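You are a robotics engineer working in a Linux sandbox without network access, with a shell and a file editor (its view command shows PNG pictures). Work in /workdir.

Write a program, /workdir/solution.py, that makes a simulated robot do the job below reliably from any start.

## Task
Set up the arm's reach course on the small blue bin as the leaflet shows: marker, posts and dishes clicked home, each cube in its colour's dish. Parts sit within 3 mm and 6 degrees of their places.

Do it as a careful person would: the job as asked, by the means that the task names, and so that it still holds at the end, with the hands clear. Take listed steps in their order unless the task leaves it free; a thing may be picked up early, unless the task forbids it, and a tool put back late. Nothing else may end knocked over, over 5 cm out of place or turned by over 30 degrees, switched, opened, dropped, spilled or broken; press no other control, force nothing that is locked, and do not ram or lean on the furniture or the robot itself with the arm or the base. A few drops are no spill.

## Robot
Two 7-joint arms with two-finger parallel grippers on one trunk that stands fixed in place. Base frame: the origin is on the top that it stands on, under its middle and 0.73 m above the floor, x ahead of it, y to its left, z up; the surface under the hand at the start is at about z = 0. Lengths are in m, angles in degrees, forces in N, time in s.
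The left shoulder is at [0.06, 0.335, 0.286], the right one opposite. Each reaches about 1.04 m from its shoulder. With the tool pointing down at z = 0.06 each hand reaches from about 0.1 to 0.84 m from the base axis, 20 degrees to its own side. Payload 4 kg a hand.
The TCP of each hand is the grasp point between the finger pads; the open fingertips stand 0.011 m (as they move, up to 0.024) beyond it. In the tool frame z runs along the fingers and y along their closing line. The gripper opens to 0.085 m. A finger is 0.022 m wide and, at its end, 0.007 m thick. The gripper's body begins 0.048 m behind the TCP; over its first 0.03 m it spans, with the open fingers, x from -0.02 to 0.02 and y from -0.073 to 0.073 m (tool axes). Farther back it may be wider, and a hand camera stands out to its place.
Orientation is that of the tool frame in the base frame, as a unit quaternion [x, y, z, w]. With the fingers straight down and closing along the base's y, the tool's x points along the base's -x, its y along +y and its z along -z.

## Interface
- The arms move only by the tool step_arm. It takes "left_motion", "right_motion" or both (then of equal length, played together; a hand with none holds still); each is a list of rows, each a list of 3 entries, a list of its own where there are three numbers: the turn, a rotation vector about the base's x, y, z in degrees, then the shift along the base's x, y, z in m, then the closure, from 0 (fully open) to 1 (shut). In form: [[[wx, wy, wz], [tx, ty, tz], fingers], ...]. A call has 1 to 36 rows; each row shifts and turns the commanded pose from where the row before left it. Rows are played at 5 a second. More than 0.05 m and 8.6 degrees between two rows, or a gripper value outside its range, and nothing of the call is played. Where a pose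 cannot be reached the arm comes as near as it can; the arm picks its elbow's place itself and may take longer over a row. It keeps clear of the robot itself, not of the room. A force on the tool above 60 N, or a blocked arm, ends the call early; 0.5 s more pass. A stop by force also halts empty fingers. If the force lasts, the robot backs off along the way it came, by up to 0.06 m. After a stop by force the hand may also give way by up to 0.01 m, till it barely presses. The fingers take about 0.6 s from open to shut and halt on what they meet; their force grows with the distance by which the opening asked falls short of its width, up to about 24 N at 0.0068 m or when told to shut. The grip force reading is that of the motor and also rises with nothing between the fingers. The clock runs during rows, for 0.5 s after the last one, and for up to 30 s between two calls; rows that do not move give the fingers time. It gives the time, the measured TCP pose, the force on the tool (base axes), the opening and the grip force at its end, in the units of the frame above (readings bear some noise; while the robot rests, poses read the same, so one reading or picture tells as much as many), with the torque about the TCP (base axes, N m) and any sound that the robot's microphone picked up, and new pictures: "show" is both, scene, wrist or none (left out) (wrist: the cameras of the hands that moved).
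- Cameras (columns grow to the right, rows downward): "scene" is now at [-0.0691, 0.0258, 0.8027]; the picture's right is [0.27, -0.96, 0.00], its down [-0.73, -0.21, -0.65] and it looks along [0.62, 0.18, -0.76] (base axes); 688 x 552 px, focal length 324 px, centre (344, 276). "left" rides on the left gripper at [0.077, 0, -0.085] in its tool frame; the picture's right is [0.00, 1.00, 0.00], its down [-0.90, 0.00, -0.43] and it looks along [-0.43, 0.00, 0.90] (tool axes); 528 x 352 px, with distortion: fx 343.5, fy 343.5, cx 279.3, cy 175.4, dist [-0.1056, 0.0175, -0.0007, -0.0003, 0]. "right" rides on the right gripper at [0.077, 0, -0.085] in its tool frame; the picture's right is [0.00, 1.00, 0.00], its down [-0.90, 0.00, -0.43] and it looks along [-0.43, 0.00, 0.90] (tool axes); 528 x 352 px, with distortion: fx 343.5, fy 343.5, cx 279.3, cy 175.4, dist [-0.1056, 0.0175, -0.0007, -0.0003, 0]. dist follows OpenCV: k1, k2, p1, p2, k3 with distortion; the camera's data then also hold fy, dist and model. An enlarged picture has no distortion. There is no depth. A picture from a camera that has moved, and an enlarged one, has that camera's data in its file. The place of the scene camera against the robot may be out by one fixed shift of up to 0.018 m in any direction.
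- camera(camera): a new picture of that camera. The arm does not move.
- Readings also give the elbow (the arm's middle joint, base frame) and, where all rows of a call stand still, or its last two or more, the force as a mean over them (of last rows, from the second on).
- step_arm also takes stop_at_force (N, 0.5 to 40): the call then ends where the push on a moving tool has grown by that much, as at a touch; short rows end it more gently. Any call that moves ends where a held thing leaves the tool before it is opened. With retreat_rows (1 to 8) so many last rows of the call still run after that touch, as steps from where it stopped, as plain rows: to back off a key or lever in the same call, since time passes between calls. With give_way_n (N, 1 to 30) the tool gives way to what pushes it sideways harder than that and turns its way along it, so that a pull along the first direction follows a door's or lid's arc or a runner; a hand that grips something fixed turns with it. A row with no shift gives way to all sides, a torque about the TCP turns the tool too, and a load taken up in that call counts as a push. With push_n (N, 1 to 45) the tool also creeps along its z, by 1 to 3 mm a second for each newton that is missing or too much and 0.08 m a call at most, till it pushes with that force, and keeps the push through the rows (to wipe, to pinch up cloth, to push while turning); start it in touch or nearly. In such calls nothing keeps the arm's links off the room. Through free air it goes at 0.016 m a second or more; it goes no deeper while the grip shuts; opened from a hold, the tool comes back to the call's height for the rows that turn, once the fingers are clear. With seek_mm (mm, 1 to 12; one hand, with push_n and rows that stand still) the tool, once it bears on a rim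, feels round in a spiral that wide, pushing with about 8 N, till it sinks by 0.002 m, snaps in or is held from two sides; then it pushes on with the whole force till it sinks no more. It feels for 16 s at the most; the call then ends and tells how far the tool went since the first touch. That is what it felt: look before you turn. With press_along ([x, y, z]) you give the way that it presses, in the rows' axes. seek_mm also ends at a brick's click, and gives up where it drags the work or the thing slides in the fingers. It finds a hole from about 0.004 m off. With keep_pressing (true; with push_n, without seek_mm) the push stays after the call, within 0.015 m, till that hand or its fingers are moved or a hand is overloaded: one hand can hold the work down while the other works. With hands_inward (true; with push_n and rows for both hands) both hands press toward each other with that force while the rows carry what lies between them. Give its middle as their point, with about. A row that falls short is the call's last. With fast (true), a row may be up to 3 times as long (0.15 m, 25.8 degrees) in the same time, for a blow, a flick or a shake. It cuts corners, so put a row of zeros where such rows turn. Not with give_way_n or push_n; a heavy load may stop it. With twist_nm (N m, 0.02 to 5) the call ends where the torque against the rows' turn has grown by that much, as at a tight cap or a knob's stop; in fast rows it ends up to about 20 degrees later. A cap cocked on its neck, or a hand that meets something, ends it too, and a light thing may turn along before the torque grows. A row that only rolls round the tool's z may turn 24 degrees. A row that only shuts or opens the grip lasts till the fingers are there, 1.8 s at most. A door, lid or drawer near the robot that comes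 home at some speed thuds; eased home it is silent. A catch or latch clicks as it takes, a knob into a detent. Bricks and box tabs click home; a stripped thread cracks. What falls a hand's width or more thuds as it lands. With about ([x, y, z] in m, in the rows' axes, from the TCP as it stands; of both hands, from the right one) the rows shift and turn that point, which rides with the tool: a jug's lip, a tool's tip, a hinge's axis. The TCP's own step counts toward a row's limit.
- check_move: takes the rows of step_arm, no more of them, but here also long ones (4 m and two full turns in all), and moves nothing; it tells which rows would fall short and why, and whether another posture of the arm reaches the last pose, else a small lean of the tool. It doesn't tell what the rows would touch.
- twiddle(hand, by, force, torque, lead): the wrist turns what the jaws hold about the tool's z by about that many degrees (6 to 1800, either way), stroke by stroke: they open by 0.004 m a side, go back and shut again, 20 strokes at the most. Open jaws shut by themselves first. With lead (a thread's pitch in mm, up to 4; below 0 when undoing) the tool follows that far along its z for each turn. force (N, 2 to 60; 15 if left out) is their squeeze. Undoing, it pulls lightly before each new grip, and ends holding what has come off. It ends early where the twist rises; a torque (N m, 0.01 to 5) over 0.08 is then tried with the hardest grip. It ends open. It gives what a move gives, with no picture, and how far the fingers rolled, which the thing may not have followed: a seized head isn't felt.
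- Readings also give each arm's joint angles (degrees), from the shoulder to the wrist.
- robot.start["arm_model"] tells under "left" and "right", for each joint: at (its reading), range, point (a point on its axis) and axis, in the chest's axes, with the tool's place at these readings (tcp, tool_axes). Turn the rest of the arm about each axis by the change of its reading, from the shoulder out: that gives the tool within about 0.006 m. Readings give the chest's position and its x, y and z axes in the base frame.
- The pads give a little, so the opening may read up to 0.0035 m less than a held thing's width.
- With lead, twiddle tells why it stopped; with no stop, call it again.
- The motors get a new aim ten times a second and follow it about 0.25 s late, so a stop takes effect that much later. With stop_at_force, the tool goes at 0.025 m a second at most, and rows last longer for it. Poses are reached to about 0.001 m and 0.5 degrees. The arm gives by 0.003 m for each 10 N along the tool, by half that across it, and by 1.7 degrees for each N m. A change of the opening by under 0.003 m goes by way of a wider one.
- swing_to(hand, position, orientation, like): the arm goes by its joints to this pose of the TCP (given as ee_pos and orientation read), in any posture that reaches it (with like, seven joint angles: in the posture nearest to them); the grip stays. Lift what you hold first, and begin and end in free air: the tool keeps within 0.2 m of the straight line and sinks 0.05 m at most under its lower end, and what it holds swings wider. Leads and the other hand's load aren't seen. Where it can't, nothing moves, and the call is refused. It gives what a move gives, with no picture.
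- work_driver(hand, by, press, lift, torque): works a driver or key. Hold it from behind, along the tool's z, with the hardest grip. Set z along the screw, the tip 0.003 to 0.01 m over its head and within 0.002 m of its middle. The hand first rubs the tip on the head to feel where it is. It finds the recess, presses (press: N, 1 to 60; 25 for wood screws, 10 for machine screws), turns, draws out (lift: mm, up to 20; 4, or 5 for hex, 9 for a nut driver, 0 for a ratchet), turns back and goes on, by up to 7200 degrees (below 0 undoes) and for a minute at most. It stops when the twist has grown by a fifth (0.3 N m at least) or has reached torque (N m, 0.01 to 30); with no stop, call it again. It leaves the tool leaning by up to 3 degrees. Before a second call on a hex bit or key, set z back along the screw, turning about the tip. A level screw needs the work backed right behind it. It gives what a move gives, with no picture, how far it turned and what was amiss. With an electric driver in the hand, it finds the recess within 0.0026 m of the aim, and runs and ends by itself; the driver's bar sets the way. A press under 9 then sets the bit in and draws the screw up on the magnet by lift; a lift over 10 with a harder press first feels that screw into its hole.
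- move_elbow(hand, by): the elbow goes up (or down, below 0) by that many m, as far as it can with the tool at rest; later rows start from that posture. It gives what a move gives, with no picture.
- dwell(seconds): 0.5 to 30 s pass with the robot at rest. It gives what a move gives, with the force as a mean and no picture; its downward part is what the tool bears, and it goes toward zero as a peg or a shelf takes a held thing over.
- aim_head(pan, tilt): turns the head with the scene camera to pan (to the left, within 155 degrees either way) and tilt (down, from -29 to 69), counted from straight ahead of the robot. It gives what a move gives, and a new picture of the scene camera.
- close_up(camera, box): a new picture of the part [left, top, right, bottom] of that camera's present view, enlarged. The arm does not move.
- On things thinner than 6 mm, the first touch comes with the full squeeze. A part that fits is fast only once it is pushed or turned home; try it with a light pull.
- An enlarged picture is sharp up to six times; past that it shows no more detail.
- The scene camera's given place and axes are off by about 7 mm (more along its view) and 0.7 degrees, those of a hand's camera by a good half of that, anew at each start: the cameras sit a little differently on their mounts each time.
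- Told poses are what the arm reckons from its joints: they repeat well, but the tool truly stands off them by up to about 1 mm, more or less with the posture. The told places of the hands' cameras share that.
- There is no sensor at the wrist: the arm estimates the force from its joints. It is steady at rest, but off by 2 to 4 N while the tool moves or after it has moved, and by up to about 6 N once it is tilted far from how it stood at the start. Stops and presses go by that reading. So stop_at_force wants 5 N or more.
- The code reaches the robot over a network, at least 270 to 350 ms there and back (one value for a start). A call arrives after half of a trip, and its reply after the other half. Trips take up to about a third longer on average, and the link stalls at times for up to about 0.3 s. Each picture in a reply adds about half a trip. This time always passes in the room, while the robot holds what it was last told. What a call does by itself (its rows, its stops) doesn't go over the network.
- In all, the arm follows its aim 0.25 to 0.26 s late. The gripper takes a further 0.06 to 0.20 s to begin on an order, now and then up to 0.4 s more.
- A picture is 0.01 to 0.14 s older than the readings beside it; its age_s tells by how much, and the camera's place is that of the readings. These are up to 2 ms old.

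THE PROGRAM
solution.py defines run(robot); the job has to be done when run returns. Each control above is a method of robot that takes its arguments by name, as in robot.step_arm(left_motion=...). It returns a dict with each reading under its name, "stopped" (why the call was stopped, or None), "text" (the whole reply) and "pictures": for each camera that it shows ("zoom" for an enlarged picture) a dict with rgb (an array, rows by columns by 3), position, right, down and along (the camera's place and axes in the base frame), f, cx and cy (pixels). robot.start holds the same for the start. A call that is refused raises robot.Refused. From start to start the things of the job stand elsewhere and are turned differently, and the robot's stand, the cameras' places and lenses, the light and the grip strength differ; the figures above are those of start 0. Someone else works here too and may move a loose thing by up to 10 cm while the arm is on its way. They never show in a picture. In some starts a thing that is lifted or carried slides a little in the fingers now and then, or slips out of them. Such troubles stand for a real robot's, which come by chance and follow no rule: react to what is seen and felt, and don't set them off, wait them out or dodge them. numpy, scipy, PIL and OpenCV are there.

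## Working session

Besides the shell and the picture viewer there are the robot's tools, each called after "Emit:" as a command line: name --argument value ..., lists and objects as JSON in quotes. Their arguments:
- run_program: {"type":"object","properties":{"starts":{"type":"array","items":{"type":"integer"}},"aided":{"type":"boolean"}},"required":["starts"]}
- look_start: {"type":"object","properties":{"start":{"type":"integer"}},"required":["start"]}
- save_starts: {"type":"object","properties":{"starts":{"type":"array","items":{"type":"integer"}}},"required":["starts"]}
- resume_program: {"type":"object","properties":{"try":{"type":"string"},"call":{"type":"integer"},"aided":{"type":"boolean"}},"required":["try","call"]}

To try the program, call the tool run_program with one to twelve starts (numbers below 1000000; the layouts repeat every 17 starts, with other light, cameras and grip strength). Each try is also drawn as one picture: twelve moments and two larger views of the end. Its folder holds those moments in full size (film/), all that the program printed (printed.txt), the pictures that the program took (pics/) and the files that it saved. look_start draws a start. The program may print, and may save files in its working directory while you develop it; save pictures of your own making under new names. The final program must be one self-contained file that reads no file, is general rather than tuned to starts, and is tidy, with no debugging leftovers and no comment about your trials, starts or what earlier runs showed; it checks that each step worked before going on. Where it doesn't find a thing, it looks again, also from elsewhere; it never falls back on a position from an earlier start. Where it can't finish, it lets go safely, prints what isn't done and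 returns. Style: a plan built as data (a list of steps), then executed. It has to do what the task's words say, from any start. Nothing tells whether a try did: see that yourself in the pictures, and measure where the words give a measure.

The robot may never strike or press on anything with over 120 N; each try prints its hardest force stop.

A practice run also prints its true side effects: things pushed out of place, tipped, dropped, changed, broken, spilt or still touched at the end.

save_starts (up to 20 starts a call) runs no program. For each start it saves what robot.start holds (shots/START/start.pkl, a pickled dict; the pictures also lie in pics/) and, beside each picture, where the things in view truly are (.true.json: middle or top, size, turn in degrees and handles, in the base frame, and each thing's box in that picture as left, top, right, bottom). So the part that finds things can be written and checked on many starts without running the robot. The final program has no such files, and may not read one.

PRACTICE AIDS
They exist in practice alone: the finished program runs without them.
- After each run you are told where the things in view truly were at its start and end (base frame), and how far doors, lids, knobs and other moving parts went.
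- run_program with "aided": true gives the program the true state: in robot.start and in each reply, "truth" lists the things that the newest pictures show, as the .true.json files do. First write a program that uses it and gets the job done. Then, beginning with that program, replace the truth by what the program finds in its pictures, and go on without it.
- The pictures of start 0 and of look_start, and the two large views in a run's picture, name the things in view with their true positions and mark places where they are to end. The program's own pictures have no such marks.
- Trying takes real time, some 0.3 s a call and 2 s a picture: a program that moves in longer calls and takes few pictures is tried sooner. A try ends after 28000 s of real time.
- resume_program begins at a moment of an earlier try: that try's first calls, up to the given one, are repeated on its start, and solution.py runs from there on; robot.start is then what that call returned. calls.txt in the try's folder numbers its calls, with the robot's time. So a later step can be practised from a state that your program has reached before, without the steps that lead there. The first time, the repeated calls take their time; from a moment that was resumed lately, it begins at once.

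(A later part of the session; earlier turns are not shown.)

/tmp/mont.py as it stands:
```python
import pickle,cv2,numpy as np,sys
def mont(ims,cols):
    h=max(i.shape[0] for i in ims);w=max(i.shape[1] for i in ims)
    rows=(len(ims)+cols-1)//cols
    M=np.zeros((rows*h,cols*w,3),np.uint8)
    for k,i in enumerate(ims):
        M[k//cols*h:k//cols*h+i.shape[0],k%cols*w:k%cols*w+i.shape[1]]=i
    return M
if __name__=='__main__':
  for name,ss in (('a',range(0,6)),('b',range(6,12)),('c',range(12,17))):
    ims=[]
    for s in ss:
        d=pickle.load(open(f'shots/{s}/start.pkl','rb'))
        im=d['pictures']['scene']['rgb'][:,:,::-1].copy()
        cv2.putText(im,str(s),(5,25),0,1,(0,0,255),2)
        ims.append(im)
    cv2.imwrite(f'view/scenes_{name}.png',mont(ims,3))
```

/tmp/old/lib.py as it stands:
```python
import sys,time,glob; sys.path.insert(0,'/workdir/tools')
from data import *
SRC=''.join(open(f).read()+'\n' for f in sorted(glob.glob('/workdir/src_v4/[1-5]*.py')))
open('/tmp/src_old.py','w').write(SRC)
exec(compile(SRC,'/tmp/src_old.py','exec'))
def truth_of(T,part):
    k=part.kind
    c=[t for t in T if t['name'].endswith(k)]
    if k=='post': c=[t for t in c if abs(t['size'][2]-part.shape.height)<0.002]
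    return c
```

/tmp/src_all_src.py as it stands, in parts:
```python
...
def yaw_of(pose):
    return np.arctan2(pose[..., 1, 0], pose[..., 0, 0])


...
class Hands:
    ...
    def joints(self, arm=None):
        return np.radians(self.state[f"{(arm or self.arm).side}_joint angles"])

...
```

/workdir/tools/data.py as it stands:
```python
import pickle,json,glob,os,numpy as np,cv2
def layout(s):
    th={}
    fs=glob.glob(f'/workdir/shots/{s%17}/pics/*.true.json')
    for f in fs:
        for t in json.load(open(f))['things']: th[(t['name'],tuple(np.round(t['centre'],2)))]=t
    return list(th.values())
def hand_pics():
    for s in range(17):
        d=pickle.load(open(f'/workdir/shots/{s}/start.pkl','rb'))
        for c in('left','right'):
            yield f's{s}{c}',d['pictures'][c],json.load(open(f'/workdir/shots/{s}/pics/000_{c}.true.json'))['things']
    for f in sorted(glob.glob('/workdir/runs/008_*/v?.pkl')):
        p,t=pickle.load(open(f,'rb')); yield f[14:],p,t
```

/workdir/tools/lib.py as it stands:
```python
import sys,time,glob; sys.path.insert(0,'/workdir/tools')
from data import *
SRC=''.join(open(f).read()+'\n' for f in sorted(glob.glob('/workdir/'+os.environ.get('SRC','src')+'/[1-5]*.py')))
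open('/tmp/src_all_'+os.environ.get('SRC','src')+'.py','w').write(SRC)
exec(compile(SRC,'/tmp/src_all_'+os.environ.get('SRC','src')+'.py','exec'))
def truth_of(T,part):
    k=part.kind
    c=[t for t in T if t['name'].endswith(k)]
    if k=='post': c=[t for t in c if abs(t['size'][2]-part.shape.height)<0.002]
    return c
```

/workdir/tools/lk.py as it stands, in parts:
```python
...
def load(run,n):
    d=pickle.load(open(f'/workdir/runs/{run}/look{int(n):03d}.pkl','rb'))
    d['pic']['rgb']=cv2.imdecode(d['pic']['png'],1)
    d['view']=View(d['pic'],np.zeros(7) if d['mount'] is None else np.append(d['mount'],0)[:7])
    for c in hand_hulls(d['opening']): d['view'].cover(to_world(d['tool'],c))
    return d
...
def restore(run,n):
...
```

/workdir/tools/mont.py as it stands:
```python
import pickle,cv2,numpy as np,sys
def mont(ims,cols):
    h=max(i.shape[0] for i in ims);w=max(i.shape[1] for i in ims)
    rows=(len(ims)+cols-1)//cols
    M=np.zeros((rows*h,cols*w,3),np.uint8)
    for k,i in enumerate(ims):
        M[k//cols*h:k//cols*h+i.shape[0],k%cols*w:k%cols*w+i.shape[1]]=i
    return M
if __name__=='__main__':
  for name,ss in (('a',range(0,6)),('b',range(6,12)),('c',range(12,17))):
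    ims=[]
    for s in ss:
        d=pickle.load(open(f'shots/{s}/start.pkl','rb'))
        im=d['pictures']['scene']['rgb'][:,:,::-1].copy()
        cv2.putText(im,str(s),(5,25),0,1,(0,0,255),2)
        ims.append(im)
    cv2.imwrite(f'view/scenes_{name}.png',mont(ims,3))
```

```bash
cd /workdir; cat > /tmp/t6.py <<'EOF'
import sys; sys.path.insert(0,'/workdir/tools')
from lk import *
run='023_start16'
for n in (1,2,3,4,5,11,15,30,31,48,49,68,69,71,72,74):
    d=load(run,n)
    print(n,d['plate'][:2,3].round(4),np.degrees(yaw_of(d['plate'])).round(1),[(t['name'],t['centre'],t['size'],t['yaw']) for t in d['truth'] if 'bin' in t['name'] or 'plate' in t['name']])
EOF
python3 /tmp/t6.py | cut -c1-330;  OMP_NUM_THREADS=1 python3 tools/lk.py view/a.png 3 1 023_start16 30 48 49 68 71 74
```

```text
1 [0.4936 0.2871] 46.0 [('peg plate', [0.522, 0.298, 0.125], [0.132, 0.238, 0.016], 45.0), ('small bin lid', [0.52, 0.301, 0.119], [0.221, 0.351, 0.018], 45.0), ('small bin', [0.52, 0.301, 0.063], [0.214, 0.348, 0.126], 45.0)]
2 [0.4936 0.2871] 46.0 [('peg plate', [0.522, 0.298, 0.125], [0.132, 0.238, 0.016], 45.0), ('small bin lid', [0.52, 0.301, 0.119], [0.221, 0.351, 0.018], 45.0), ('small bin', [0.52, 0.301, 0.063], [0.214, 0.348, 0.126], 45.0)]
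3 [0.5215 0.3058] 44.0 [('peg plate', [0.522, 0.298, 0.125], [0.132, 0.238, 0.016], 45.0), ('small bin lid', [0.52, 0.301, 0.119], [0.221, 0.351, 0.018], 45.0), ('small bin', [0.52, 0.301, 0.063], [0.214, 0.348, 0.126], 45.0)]
4 [0.5215 0.3058] 44.0 [('peg plate', [0.522, 0.298, 0.125], [0.132, 0.238, 0.016], 45.0), ('small bin lid', [0.52, 0.301, 0.119], [0.221, 0.351, 0.018], 45.0), ('small bin', [0.52, 0.301, 0.063], [0.214, 0.348, 0.126], 45.0)]
5 [0.5215 0.3058] 44.0 [('peg plate', [0.522, 0.298, 0.125], [0.132, 0.238, 0.016], 45.0), ('small bin lid', [0.52, 0.301, 0.119], [0.221, 0.351, 0.018], 45.0), ('small bin', [0.52, 0.301, 0.063], [0.214, 0.348, 0.126], 45.0)]
11 [0.5182 0.3011] 44.7 [('peg plate', [0.522, 0.298, 0.125], [0.132, 0.238, 0.016], 45.0), ('small bin lid', [0.52, 0.301, 0.119], [0.221, 0.351, 0.018], 45.0), ('small bin', [0.52, 0.301, 0.063], [0.214, 0.348, 0.126], 45.0)]
15 [0.5216 0.3023] 44.3 [('small bin lid', [0.537, 0.312, 0.119], [0.221, 0.351, 0.018], 48.0), ('peg plate', [0.547, 0.318, 0.125], [0.132, 0.238, 0.016], 47.0), ('small bin', [0.537, 0.312, 0.063], [0.214, 0.348, 0.126], 48.0)]
30 [0.5441 0.3212] 46.9 [('small bin lid', [0.537, 0.313, 0.119], [0.221, 0.351, 0.018], 48.0), ('peg plate', [0.547, 0.319, 0.125], [0.132, 0.238, 0.016], 47.0), ('small bin', [0.537, 0.313, 0.063], [0.214, 0.348, 0.126], 48.0)]
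31 [0.5441 0.3212] 46.9 [('peg plate', [0.548, 0.319, 0.125], [0.132, 0.238, 0.016], 48.0), ('small bin lid', [0.538, 0.313, 0.119], [0.221, 0.351, 0.018], 48.0), ('small bin', [0.538, 0.313, 0.063], [0.214, 0.348, 0.126], 48.0)]
48 [0.545  0.3223] 47.3 [('small bin', [0.538, 0.314, 0.063], [0.214, 0.348, 0.126], 48.0), ('small bin lid', [0.538, 0.314, 0.119], [0.221, 0.351, 0.018], 48.0), ('peg plate', [0.548, 0.32, 0.125], [0.132, 0.238, 0.016], 48.0)]
49 [0.545  0.3223] 47.3 [('peg plate', [0.55, 0.321, 0.125], [0.132, 0.238, 0.016], 48.0), ('small bin lid', [0.539, 0.315, 0.119], [0.221, 0.351, 0.018], 49.0), ('small bin', [0.539, 0.315, 0.063], [0.214, 0.348, 0.126], 49.0)]
68 [0.546  0.3238] 48.2 [('small bin lid', [0.539, 0.315, 0.119], [0.221, 0.351, 0.018], 49.0), ('peg plate', [0.55, 0.321, 0.125], [0.132, 0.238, 0.016], 48.0), ('small bin', [0.539, 0.315, 0.063], [0.214, 0.348, 0.126], 49.0)]
69 [0.546  0.3238] 48.2 [('peg plate', [0.551, 0.322, 0.125], [0.132, 0.238, 0.016], 49.0), ('small bin lid', [0.54, 0.316, 0.119], [0.221, 0.351, 0.018], 50.0), ('small bin', [0.54, 0.316, 0.063], [0.214, 0.348, 0.126], 50.0)]
71 [0.5472 0.3252] 48.7 [('small bin', [0.54, 0.316, 0.063], [0.214, 0.348, 0.126], 50.0), ('small bin lid', [0.54, 0.316, 0.119], [0.221, 0.351, 0.018], 50.0), ('peg plate', [0.551, 0.322, 0.125], [0.132, 0.238, 0.016], 49.0)]
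72 [0.5472 0.3252] 48.7 [('peg plate', [0.551, 0.323, 0.125], [0.132, 0.238, 0.016], 49.0), ('small bin lid', [0.541, 0.317, 0.119], [0.221, 0.351, 0.018], 50.0), ('small bin', [0.541, 0.317, 0.063], [0.214, 0.348, 0.126], 50.0)]
74 [0.5476 0.3256] 49.0 [('small bin', [0.541, 0.317, 0.063], [0.214, 0.348, 0.126], 50.0), ('small bin lid', [0.541, 0.317, 0.119], [0.221, 0.351, 0.018], 50.0), ('peg plate', [0.551, 0.323, 0.125], [0.132, 0.238, 0.016], 49.0)]
```

View /workdir/view/a.png

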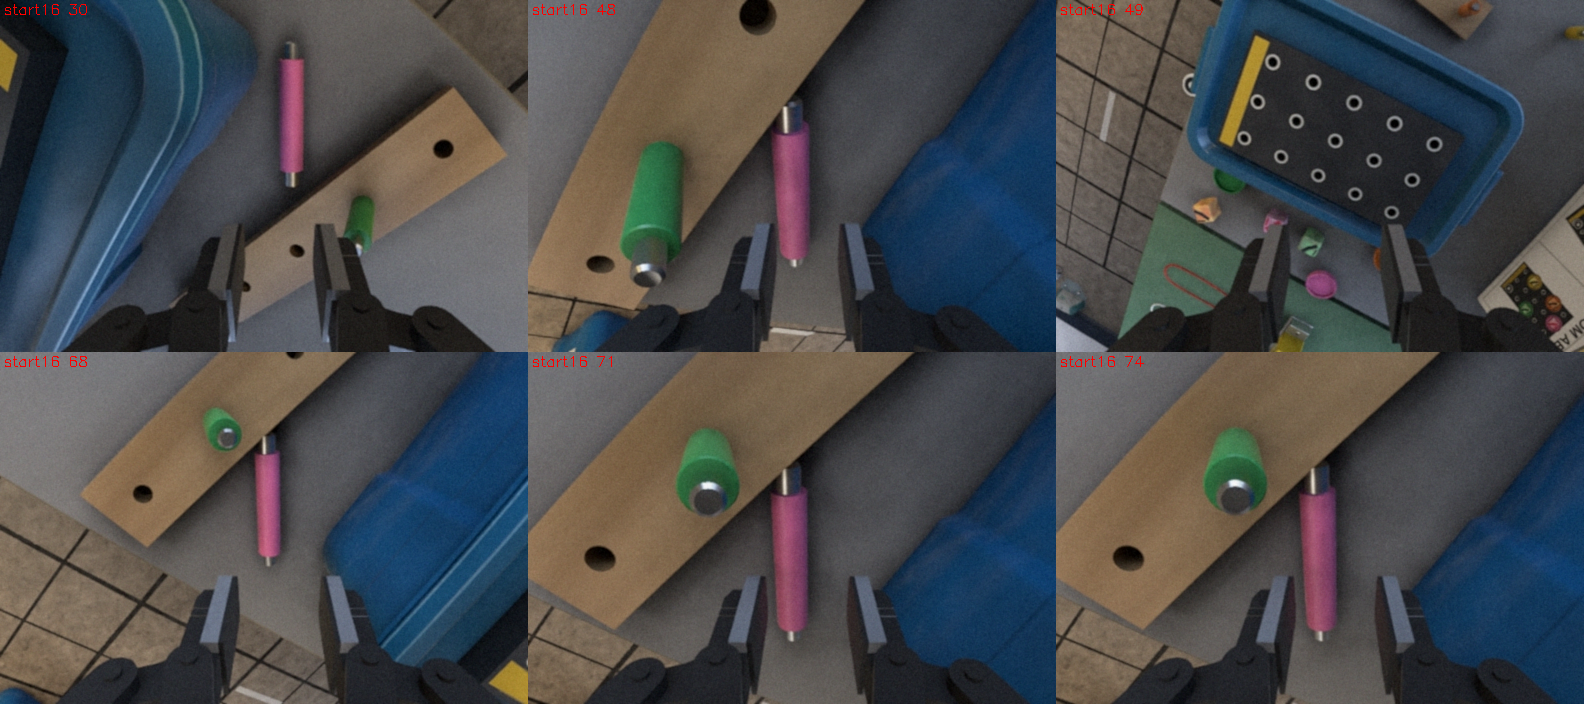

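```bash
cd /workdir; grep -n "" runs/023_start12/log.txt | awk -F: '$2+0>518 && $2+0<625' | cut -c1-150; sed -n 222,236p runs/023_start12/calls.txt | tr '\n' ';'; ls runs/023_start12; cat runs/0{1[4-9],21}_*/log.txt 2>/dev/null | grep " move " | grep -v SIDE | sed 's/.*cost\([0-9.]*\).*/\1/' | sort -n | awk '{a[NR]=$1} END {print NR, a[int(NR*.5)], a[int(NR*.9)], a[int(NR*.97)], a[int(NR*.99)], a[NR]}'
```

```text
174: 518.8   look056 #201
175: 518.8   confirm: pink post s0.78 at[0.525, 0.158, 0.008] err[0.3, 0.6, -0.5] tilt90.0/90
176: 518.8 !! SETBACK the pink post cannot be reached
177: 528.7   look057 #205
178: 528.7    plate True 15 [-0.5, 0.5, 0.0] -0.85 z0.1330
179: 534.4   look058 #207
180: 538.1   look059 #209
181: 542.8   look060 #211
182: 546.4   look061 #213
183: 552.6   look062 #215
184: 557.2   look063 #217
185: 561.9   look064 #219
186: 567.6   look065 #221
187: 573.6   look066 #223
188: 579.8   look067 #225
189: 586.0   look068 #227
190: 591.4   look069 #229
191: 600.9    #231 swing_to {} stopped (left hand): the arm was blocked; the commanded pose is now the measured one heard None [] F [-0.9, 0.0, -1.4] 
192: 600.9 !! SETBACK the arm was stopped on its way
193: 605.7   look070 #233
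194: 605.7    plate True 15 [-0.0, -0.0, 0.0] -0.86 z0.1330
195: 609.3   look071 #235
196: 616.1   look072 #237
197: 621.8   look073 #239
198: 621.8   confirm? pink post s0.44 at[0.541, 0.136, 0.025] err[15.7, -20.7, 17.1] tilt164.5/90
222 573.6 s swing_to;223 573.9 s camera;224 579.8 s swing_to;225 580.1 s camera;226 586.0 s swing_to;227 586.3 s camera;228 591.4 s swing_to;229 591.8 s camera;230 596.9 s swing_to;231 600.9 s swing_to;232 605.7 s swing_to;233 606.0 s camera;234 609.3 s swing_to;235 609.6 s camera;236 616.1 s swing_to;calls.txt
film
film.png
log.txt
look001.pkl
look002.pkl
look003.pkl
look004.pkl
look005.pkl
look006.pkl
look007.pkl
look008.pkl
look009.pkl
look010.pkl
look011.pkl
look012.pkl
look013.pkl
look014.pkl
look015.pkl
look016.pkl
look017.pkl
look018.pkl
look019.pkl
look020.pkl
look021.pkl
look022.pkl
look023.pkl
look024.pkl
look025.pkl
look026.pkl
look027.pkl
look028.pkl
look029.pkl
look030.pkl
look031.pkl
look032.pkl
look033.pkl
look034.pkl
look035.pkl
look036.pkl
look037.pkl
look038.pkl
look039.pkl
look040.pkl
look041.pkl
look042.pkl
look043.pkl
look044.pkl
look045.pkl
look046.pkl
look047.pkl
look048.pkl
look049.pkl
look050.pkl
look051.pkl
look052.pkl
look053.pkl
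look054.pkl
look055.pkl
look056.pkl
look057.pkl
look058.pkl
look059.pkl
look060.pkl
look061.pkl
look062.pkl
look063.pkl
look064.pkl
look065.pkl
look066.pkl
look067.pkl
look068.pkl
look069.pkl
look070.pkl
look071.pkl
look072.pkl
look073.pkl
look074.pkl
look075.pkl
look076.pkl
look077.pkl
look078.pkl
look079.pkl
look080.pkl
look081.pkl
look082.pkl
look083.pkl
look084.pkl
look085.pkl
look086.pkl
look087.pkl
look088.pkl
look089.pkl
look090.pkl
look091.pkl
look092.pkl
look093.pkl
look094.pkl
look095.pkl
look096.pkl
look097.pkl
look098.pkl
look099.pkl
look100.pkl
look101.pkl
look102.pkl
look103.pkl
look104.pkl
look105.pkl
look106.pkl
look107.pkl
look108.pkl
look109.pkl
look110.pkl
look111.pkl
look112.pkl
look113.pkl
look114.pkl
look115.pkl
look116.pkl
look117.pkl
look118.pkl
look119.pkl
look120.pkl
look121.pkl
look122.pkl
look123.pkl
look124.pkl
look125.pkl
look126.pkl
look127.pkl
look128.pkl
look129.pkl
look130.pkl
look131.pkl
look132.pkl
look133.pkl
look134.pkl
look135.pkl
look136.pkl
look137.pkl
look138.pkl
look139.pkl
look140.pkl
look141.pkl
look142.pkl
look143.pkl
look144.pkl
look145.pkl
look146.pkl
look147.pkl
look148.pkl
look149.pkl
look150.pkl
look151.pkl
look152.pkl
look153.pkl
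look154.pkl
look155.pkl
look156.pkl
look157.pkl
look158.pkl
look159.pkl
look160.pkl
look161.pkl
look162.pkl
look163.pkl
look164.pkl
look165.pkl
look166.pkl
look167.pkl
look168.pkl
look169.pkl
look170.pkl
look171.pkl
look172.pkl
look173.pkl
look174.pkl
look175.pkl
look176.pkl
look177.pkl
look178.pkl
look179.pkl
look180.pkl
look181.pkl
look182.pkl
look183.pkl
look184.pkl
look185.pkl
look186.pkl
look187.pkl
look188.pkl
look189.pkl
look190.pkl
look191.pkl
look192.pkl
look193.pkl
look194.pkl
look195.pkl
look196.pkl
look197.pkl
pics
printed.txt
solution.py
306 0.7 2.4 4.1 5.4 9.2
```

```bash
cd /workdir; cat > /tmp/t7.py <<'EOF'
import sys; sys.path.insert(0,'/workdir/tools')
from lk import *
run='023_start12'
for n in range(64,72):
    J,d=restore(run,n); a=J.hands.arm
    print(n,d['tool'][:3,3].round(3),d['tool'][:3,2].round(2),np.degrees(J.hands.joints()).round())
EOF
python3 /tmp/t7.py; ls runs/023_start12/film; OMP_NUM_THREADS=1 python3 tools/lk.py view/a.png 3 1 023_start12 64 65 66 67 68 69
```

```text
64 [0.461 0.231 0.392] [ 0.59 -0.   -0.81] [ 24. -10.  -0. 110.  19.  47. -33.]
65 [0.777 0.253 0.287] [ 0.32 -0.   -0.95] [ 7. 47. -0. 41.  2. 73. -7.]
66 [0.428 0.153 0.287] [ 0.01  0.   -1.  ] [ 26.  15.  -0.  93.   1.  72. -71.]
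67 [0.373 0.42  0.286] [ 0.03  0.16 -0.99] [  -8.    2.    0.  109.   10.   66. -147.]
68 [ 0.636 -0.083  0.266] [ 0.51 -0.12 -0.85] [ 42.  38.  -0.  67.  20.  48. -69.]
69 [0.908 0.21  0.259] [ 0.59 -0.   -0.81] [ 10.  59.  -0.  30.   7.  56. -12.]
70 [0.524 0.33  0.364] [ 0.28 -0.5  -0.82] [-23.  14.   0.  90. -36.  75. 109.]
71 [0.413 0.228 0.279] [ 0.28 -0.51 -0.82] [-12.   1.   0. 122. -44.  53. 114.]
00_0s.png
01_44s.png
02_87s.png
03_157s.png
04_257s.png
05_365s.png
06_574s.png
07_763s.png
08_949s.png
09_1184s.png
10_1386s.png
11_1704s.png
```

View /workdir/view/a.png

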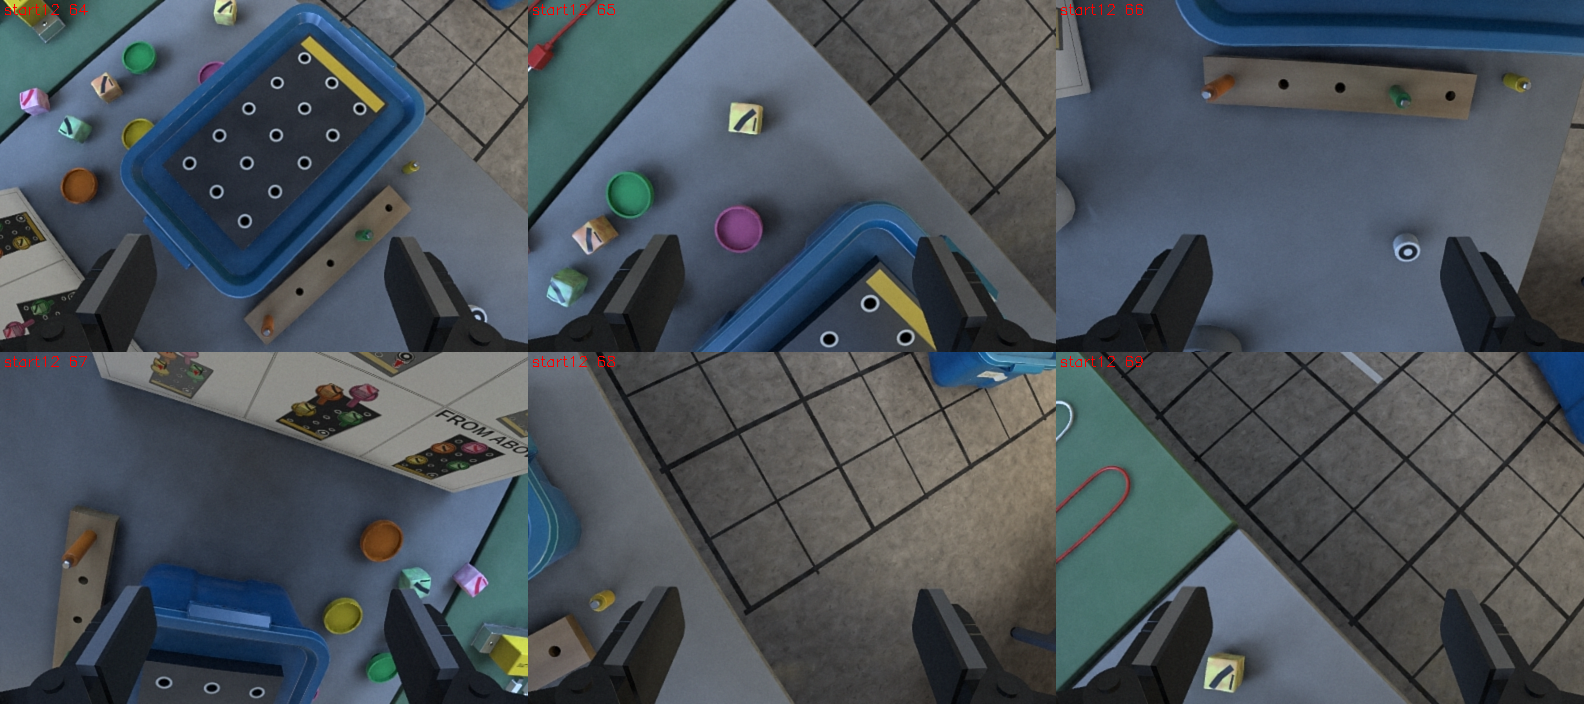

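```bash
cd /workdir; python3 - <<'EOF'
import cv2,numpy as np
a=cv2.imread('runs/023_start12/film/06_574s.png'); b=cv2.imread('shots/12/pics/000_scene.png')
print(a.shape,b.shape)
h=552; a=cv2.resize(a,(int(a.shape[1]*h/a.shape[0]),h))
cv2.imwrite('view/a.png',np.hstack([a,b]))
EOF
```

```text
(400, 640, 3) (552, 688, 3)
```

View /workdir/view/a.png

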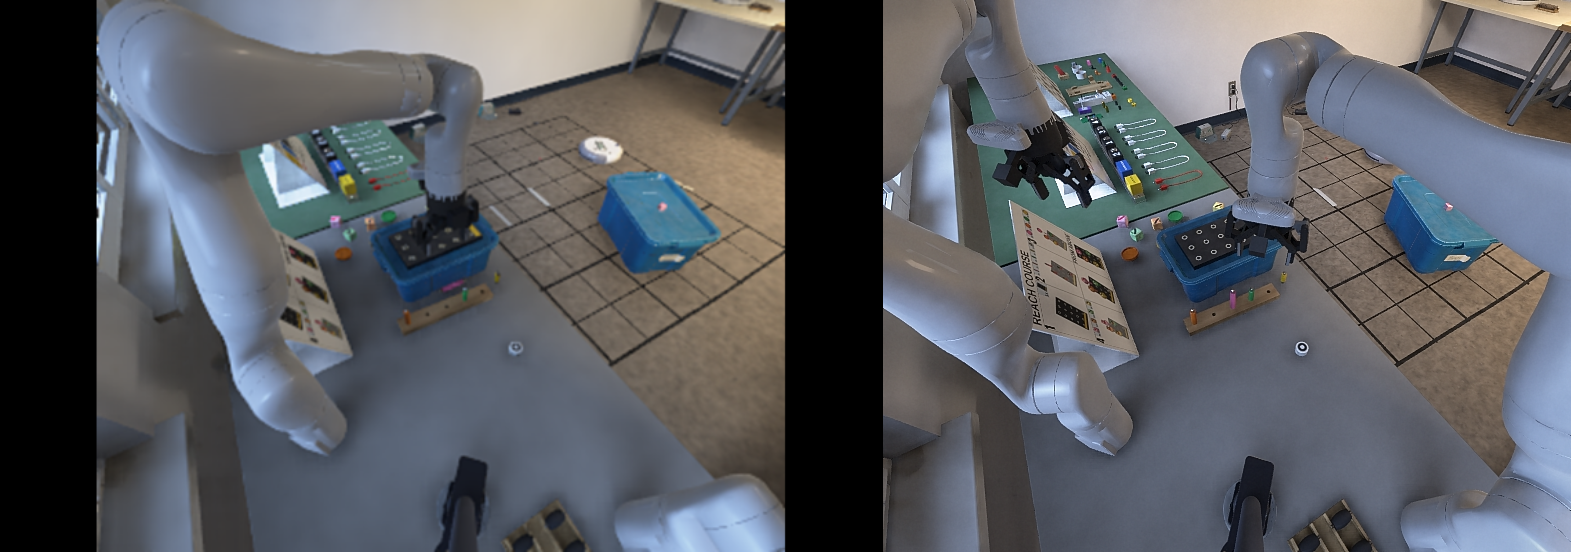

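```bash
cd /workdir; cat > solution.py <<'EOF'
def run(robot):
    print(robot.start["text"][:1500])
    robot.camera(camera="left")
    robot.aim_head(pan=40, tilt=35)
EOF
```

```text
(no output)
```

Emit:
resume_program --try "023_start12" --call 231

```text
start 12: the program ran to its end; ended at 603 s after 2 calls; force stops 0; side effects: none; picture: runs/024_start12/film.png
truly, at the start (base frame, m): target cube middle [0.838, 0.315, 0.016], turned 175.0 degrees; target cube middle [0.636, 0.541, 0.016], turned 66.0 degrees; target cube middle [0.703, 0.497, 0.016], turned -143.0 degrees; target cube middle [0.682, 0.618, 0.016], turned 16.0 degrees; start marker middle [0.363, -0.05, 0.015], turned -174.0 degrees; target post middle [0.578, 0.034, 0.025], turned -162.0 degrees; target dish middle [0.623, 0.434, 0.012], turned -143.0 degrees; target post middle [0.48, 0.11, 0.038], turned 42.0 degrees; target dish middle [0.754, 0.449, 0.012], turned -59.0 degrees; target post middle [0.364, 0.239, 0.045], turned 42.0 degrees; target dish middle [0.547, 0.522, 0.012], turned -61.0 degrees; target post middle [0.442, 0.153, 0.052], turned 42.0 degrees; target dish middle [0.716, 0.324, 0.012], turned -129.0 degrees; course leaflet middle [0.327, 0.561, 0.133], turned 43.0 degrees; peg plate middle [0.592, 0.228, 0.125], turned 45.0 degrees; post holder middle [0.442, 0.153, 0.009], turned 42.0 degrees
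truly, at the end (base frame, m): target cube middle [0.838, 0.315, 0.016], turned 175.0 degrees; target cube middle [0.636, 0.541, 0.016], turned 66.0 degrees; target cube middle [0.703, 0.497, 0.016], turned -143.0 degrees; target cube middle [0.682, 0.618, 0.016], turned 16.0 degrees; start marker middle [0.363, -0.05, 0.015], turned -174.0 degrees; target post middle [0.578, 0.034, 0.025], turned -162.0 degrees; target post middle [0.48, 0.11, 0.038], turned 42.0 degrees; target dish middle [0.754, 0.449, 0.012], turned -59.0 degrees; target post middle [0.364, 0.239, 0.045], turned 42.0 degrees; target dish middle [0.547, 0.522, 0.012], turned -61.0 degrees; target post middle [0.525, 0.157, 0.008], turned -135.0 degrees; course leaflet middle [0.327, 0.561, 0.133], turned 43.0 degrees
t: 600.9
left_ee_pos: [0.0392, 0.6313, 0.331]
left_orientation: [0.992, -0.109, 0.067, 0.003]
left_force: [-0.9, 0.0, -1.4]
left_wrist_torque: [-0.02, -0.3, -0.1]
left_grip_width: 0.0837
left_grasp_force: 0.0
left_joint angles: [-89.9, 0.7, 11.9, 102.0, -7.5, 80.2, 115.8]
left_elbow: [0.0539, 0.336, 0.7071]
right_ee_pos: [0.2399, -0.6199, 0.4003]
right_orientation: [0.866, -0.5, 0.0, -0.001]
right_force: [-0.4, 0.5, 0.8]
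right_wrist_torque: [0.06, -0.28, 0.1]
right_grip_width: 0.0853
right_grasp_force: 0.0
right_joint angles: [-55.5, 3.7, 3.3, 85.6, -0.3, 90.9, -1.3]
right_elbow: [0.071, -0.356, 0.7062]
the left forearm leant on something, up to 18 N
chest position: [0.0, -0.0, 0.2859]
chest axes: [[1.0, 0.0, 0.0], [0.0, 1.0, 0.0], [0.0, 0.0, 1.0]]
head pan, tilt: [16.2, 51.4]
stops so far: 1
stopped (left hand): the arm was blocked; the commanded pose is now the measured one
```

```bash
cd /workdir; ls runs/024_start12/pics runs/024_start12/film; python3 - <<'EOF'
import cv2,numpy as np,glob
fs=sorted(glob.glob('runs/024_start12/pics/*.png'))[-2:]+sorted(glob.glob('runs/024_start12/film/*.png'))[-1:]
ims=[cv2.imread(f) for f in fs]; print(fs)
cv2.imwrite('view/a.png',np.hstack([cv2.resize(a,(int(a.shape[1]*450/a.shape[0]),450)) for a in ims]))
EOF
```

```text
runs/024_start12/film:
00_0s.png
01_26s.png
02_50s.png
03_81s.png
04_108s.png
05_144s.png
06_205s.png
07_257s.png
08_328s.png
09_409s.png
10_512s.png
11_603s.png

runs/024_start12/pics:
276_left.json
276_left.png
277_scene.json
277_scene.png
['runs/024_start12/pics/276_left.png', 'runs/024_start12/pics/277_scene.png', 'runs/024_start12/film/11_603s.png']
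```

View /workdir/view/a.png

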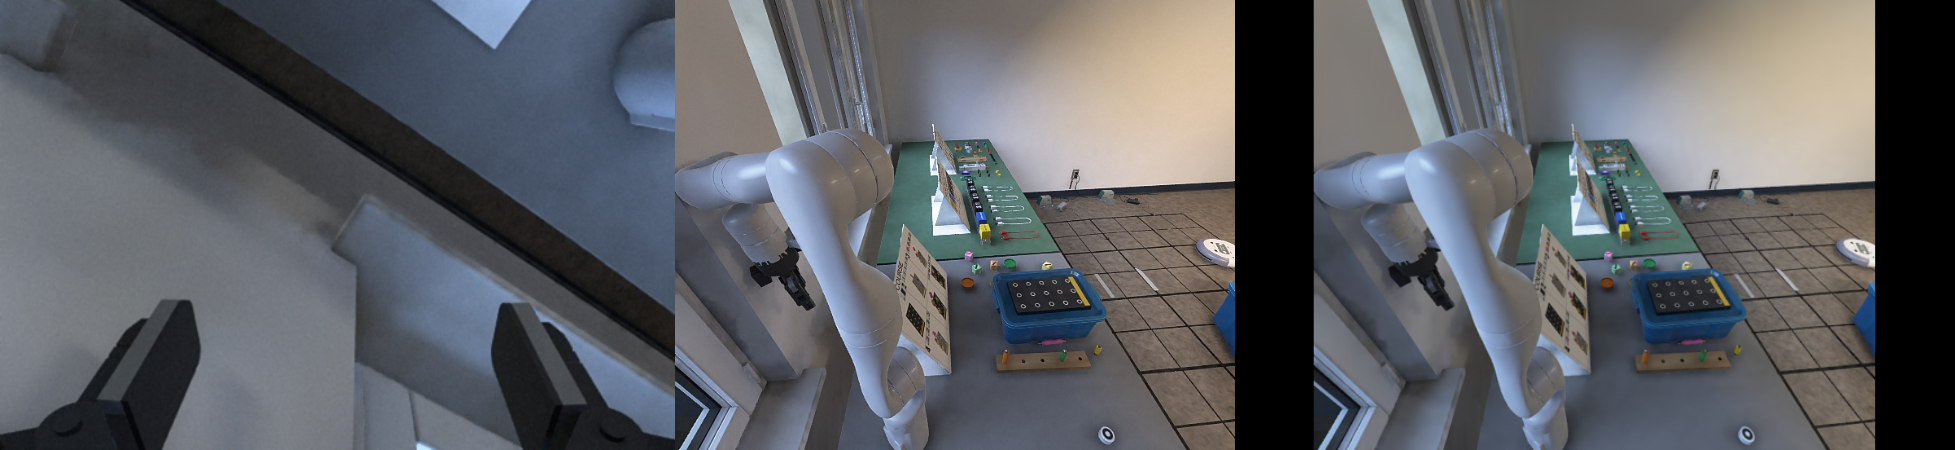

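```bash
cd /workdir; python3 - <<'EOF'
import sys; sys.path.insert(0,'tools')
from lib import *
from mont import mont
ims=[]
for s in range(17):
    d=pickle.load(open(f'shots/{s}/start.pkl','rb')); im=d['pictures']['scene']['rgb'][...,::-1].copy()
    im=cv2.resize(im,None,fx=0.46,fy=0.46,interpolation=cv2.INTER_AREA); cv2.putText(im,str(s),(5,22),0,0.8,(0,0,255),2); ims.append(im)
    A=layout(s); g=lambda n:[t for t in A if n in t['name']]
    print(s,'plate',g('peg plate')[0]['centre'][:2],g('peg plate')[0]['yaw'],'leaflet',[(t['centre'][:2],t['yaw']) for t in g('leaflet')][:1],'L',d['left_ee_pos'],'R',d['right_ee_pos'],d['head pan, tilt'])
cv2.imwrite('view/a.png',mont(ims,6))
EOF
```

```text
0 plate [0.592, 0.228] 45.0 leaflet [([0.309, 0.498], 34.0)] L [0.3785, 0.5, 0.3802] R [0.369, 0.0729, 0.3352] [15.9, 49.5]
1 plate [0.592, 0.228] 45.0 leaflet [([0.296, 0.539], 56.0)] L [0.3679, 0.5075, 0.4083] R [0.3749, 0.0342, 0.3351] [19.4, 47.7]
2 plate [0.592, 0.228] 45.0 leaflet [([0.333, 0.585], 37.0)] L [0.3373, 0.4262, 0.4469] R [0.3752, 0.0301, 0.4457] [16.7, 48.6]
3 plate [0.258, 0.08] 90.0 leaflet [] L [0.3647, 0.5618, 0.4106] R [0.3753, 0.0259, 0.3347] [23.2, 68.8]
4 plate [0.592, 0.228] 45.0 leaflet [([0.325, 0.542], 60.0)] L [0.3988, 0.4839, 0.3645] R [0.3732, -0.3351, 0.3645] [15.2, 53.4]
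5 plate [0.592, 0.228] 45.0 leaflet [([0.296, 0.49], 46.0)] L [0.3667, 0.4016, 0.4233] R [0.3736, -0.3346, 0.3902] [23.6, 45.5]
6 plate [0.592, 0.228] 45.0 leaflet [([0.306, 0.512], 45.0)] L [0.4522, 0.5089, 0.3579] R [0.3758, 0.02, 0.3897] [13.4, 48.6]
7 plate [0.522, 0.298] 45.0 leaflet [] L [0.319, 0.3321, 0.4457] R [0.3691, 0.0719, 0.3351] [25.8, 54.3]
8 plate [0.592, 0.228] 45.0 leaflet [] L [0.3382, 0.4253, 0.461] R [0.3728, 0.0556, 0.3351] [13.1, 50.9]
9 plate [0.557, 0.263] 45.0 leaflet [] L [0.4157, 0.5427, 0.3821] R [0.3688, 0.075, 0.3347] [18.4, 50.0]
10 plate [0.522, 0.298] 45.0 leaflet [([0.207, 0.597], 59.0)] L [0.383, 0.538, 0.3759] R [0.3763, 0.0041, 0.3353] [35.2, 57.8]
11 plate [0.592, 0.228] 45.0 leaflet [([0.363, 0.568], 30.0)] L [0.3298, 0.4323, 0.4273] R [0.3755, 0.0215, 0.3643] [29.0, 51.5]
12 plate [0.592, 0.228] 45.0 leaflet [([0.327, 0.561], 43.0)] L [0.3455, 0.4595, 0.4057] R [0.369, 0.0741, 0.3348] [16.2, 51.4]
13 plate [0.592, 0.228] 45.0 leaflet [([0.381, 0.566], 44.0)] L [0.4262, 0.4603, 0.3568] R [0.3748, 0.0324, 0.3352] [16.9, 50.7]
14 plate [0.592, 0.228] 45.0 leaflet [] L [0.3081, 0.3413, 0.4165] R [0.3753, 0.0241, 0.3353] [35.3, 58.5]
15 plate [0.592, 0.228] 45.0 leaflet [([0.339, 0.571], 44.0)] L [0.4471, 0.4397, 0.3623] R [0.3736, 0.0465, 0.3348] [20.2, 49.0]
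16 plate [0.522, 0.298] 45.0 leaflet [] L [0.3986, 0.4842, 0.3763] R [0.3748, 0.0327, 0.3351] [22.8, 52.8]
```

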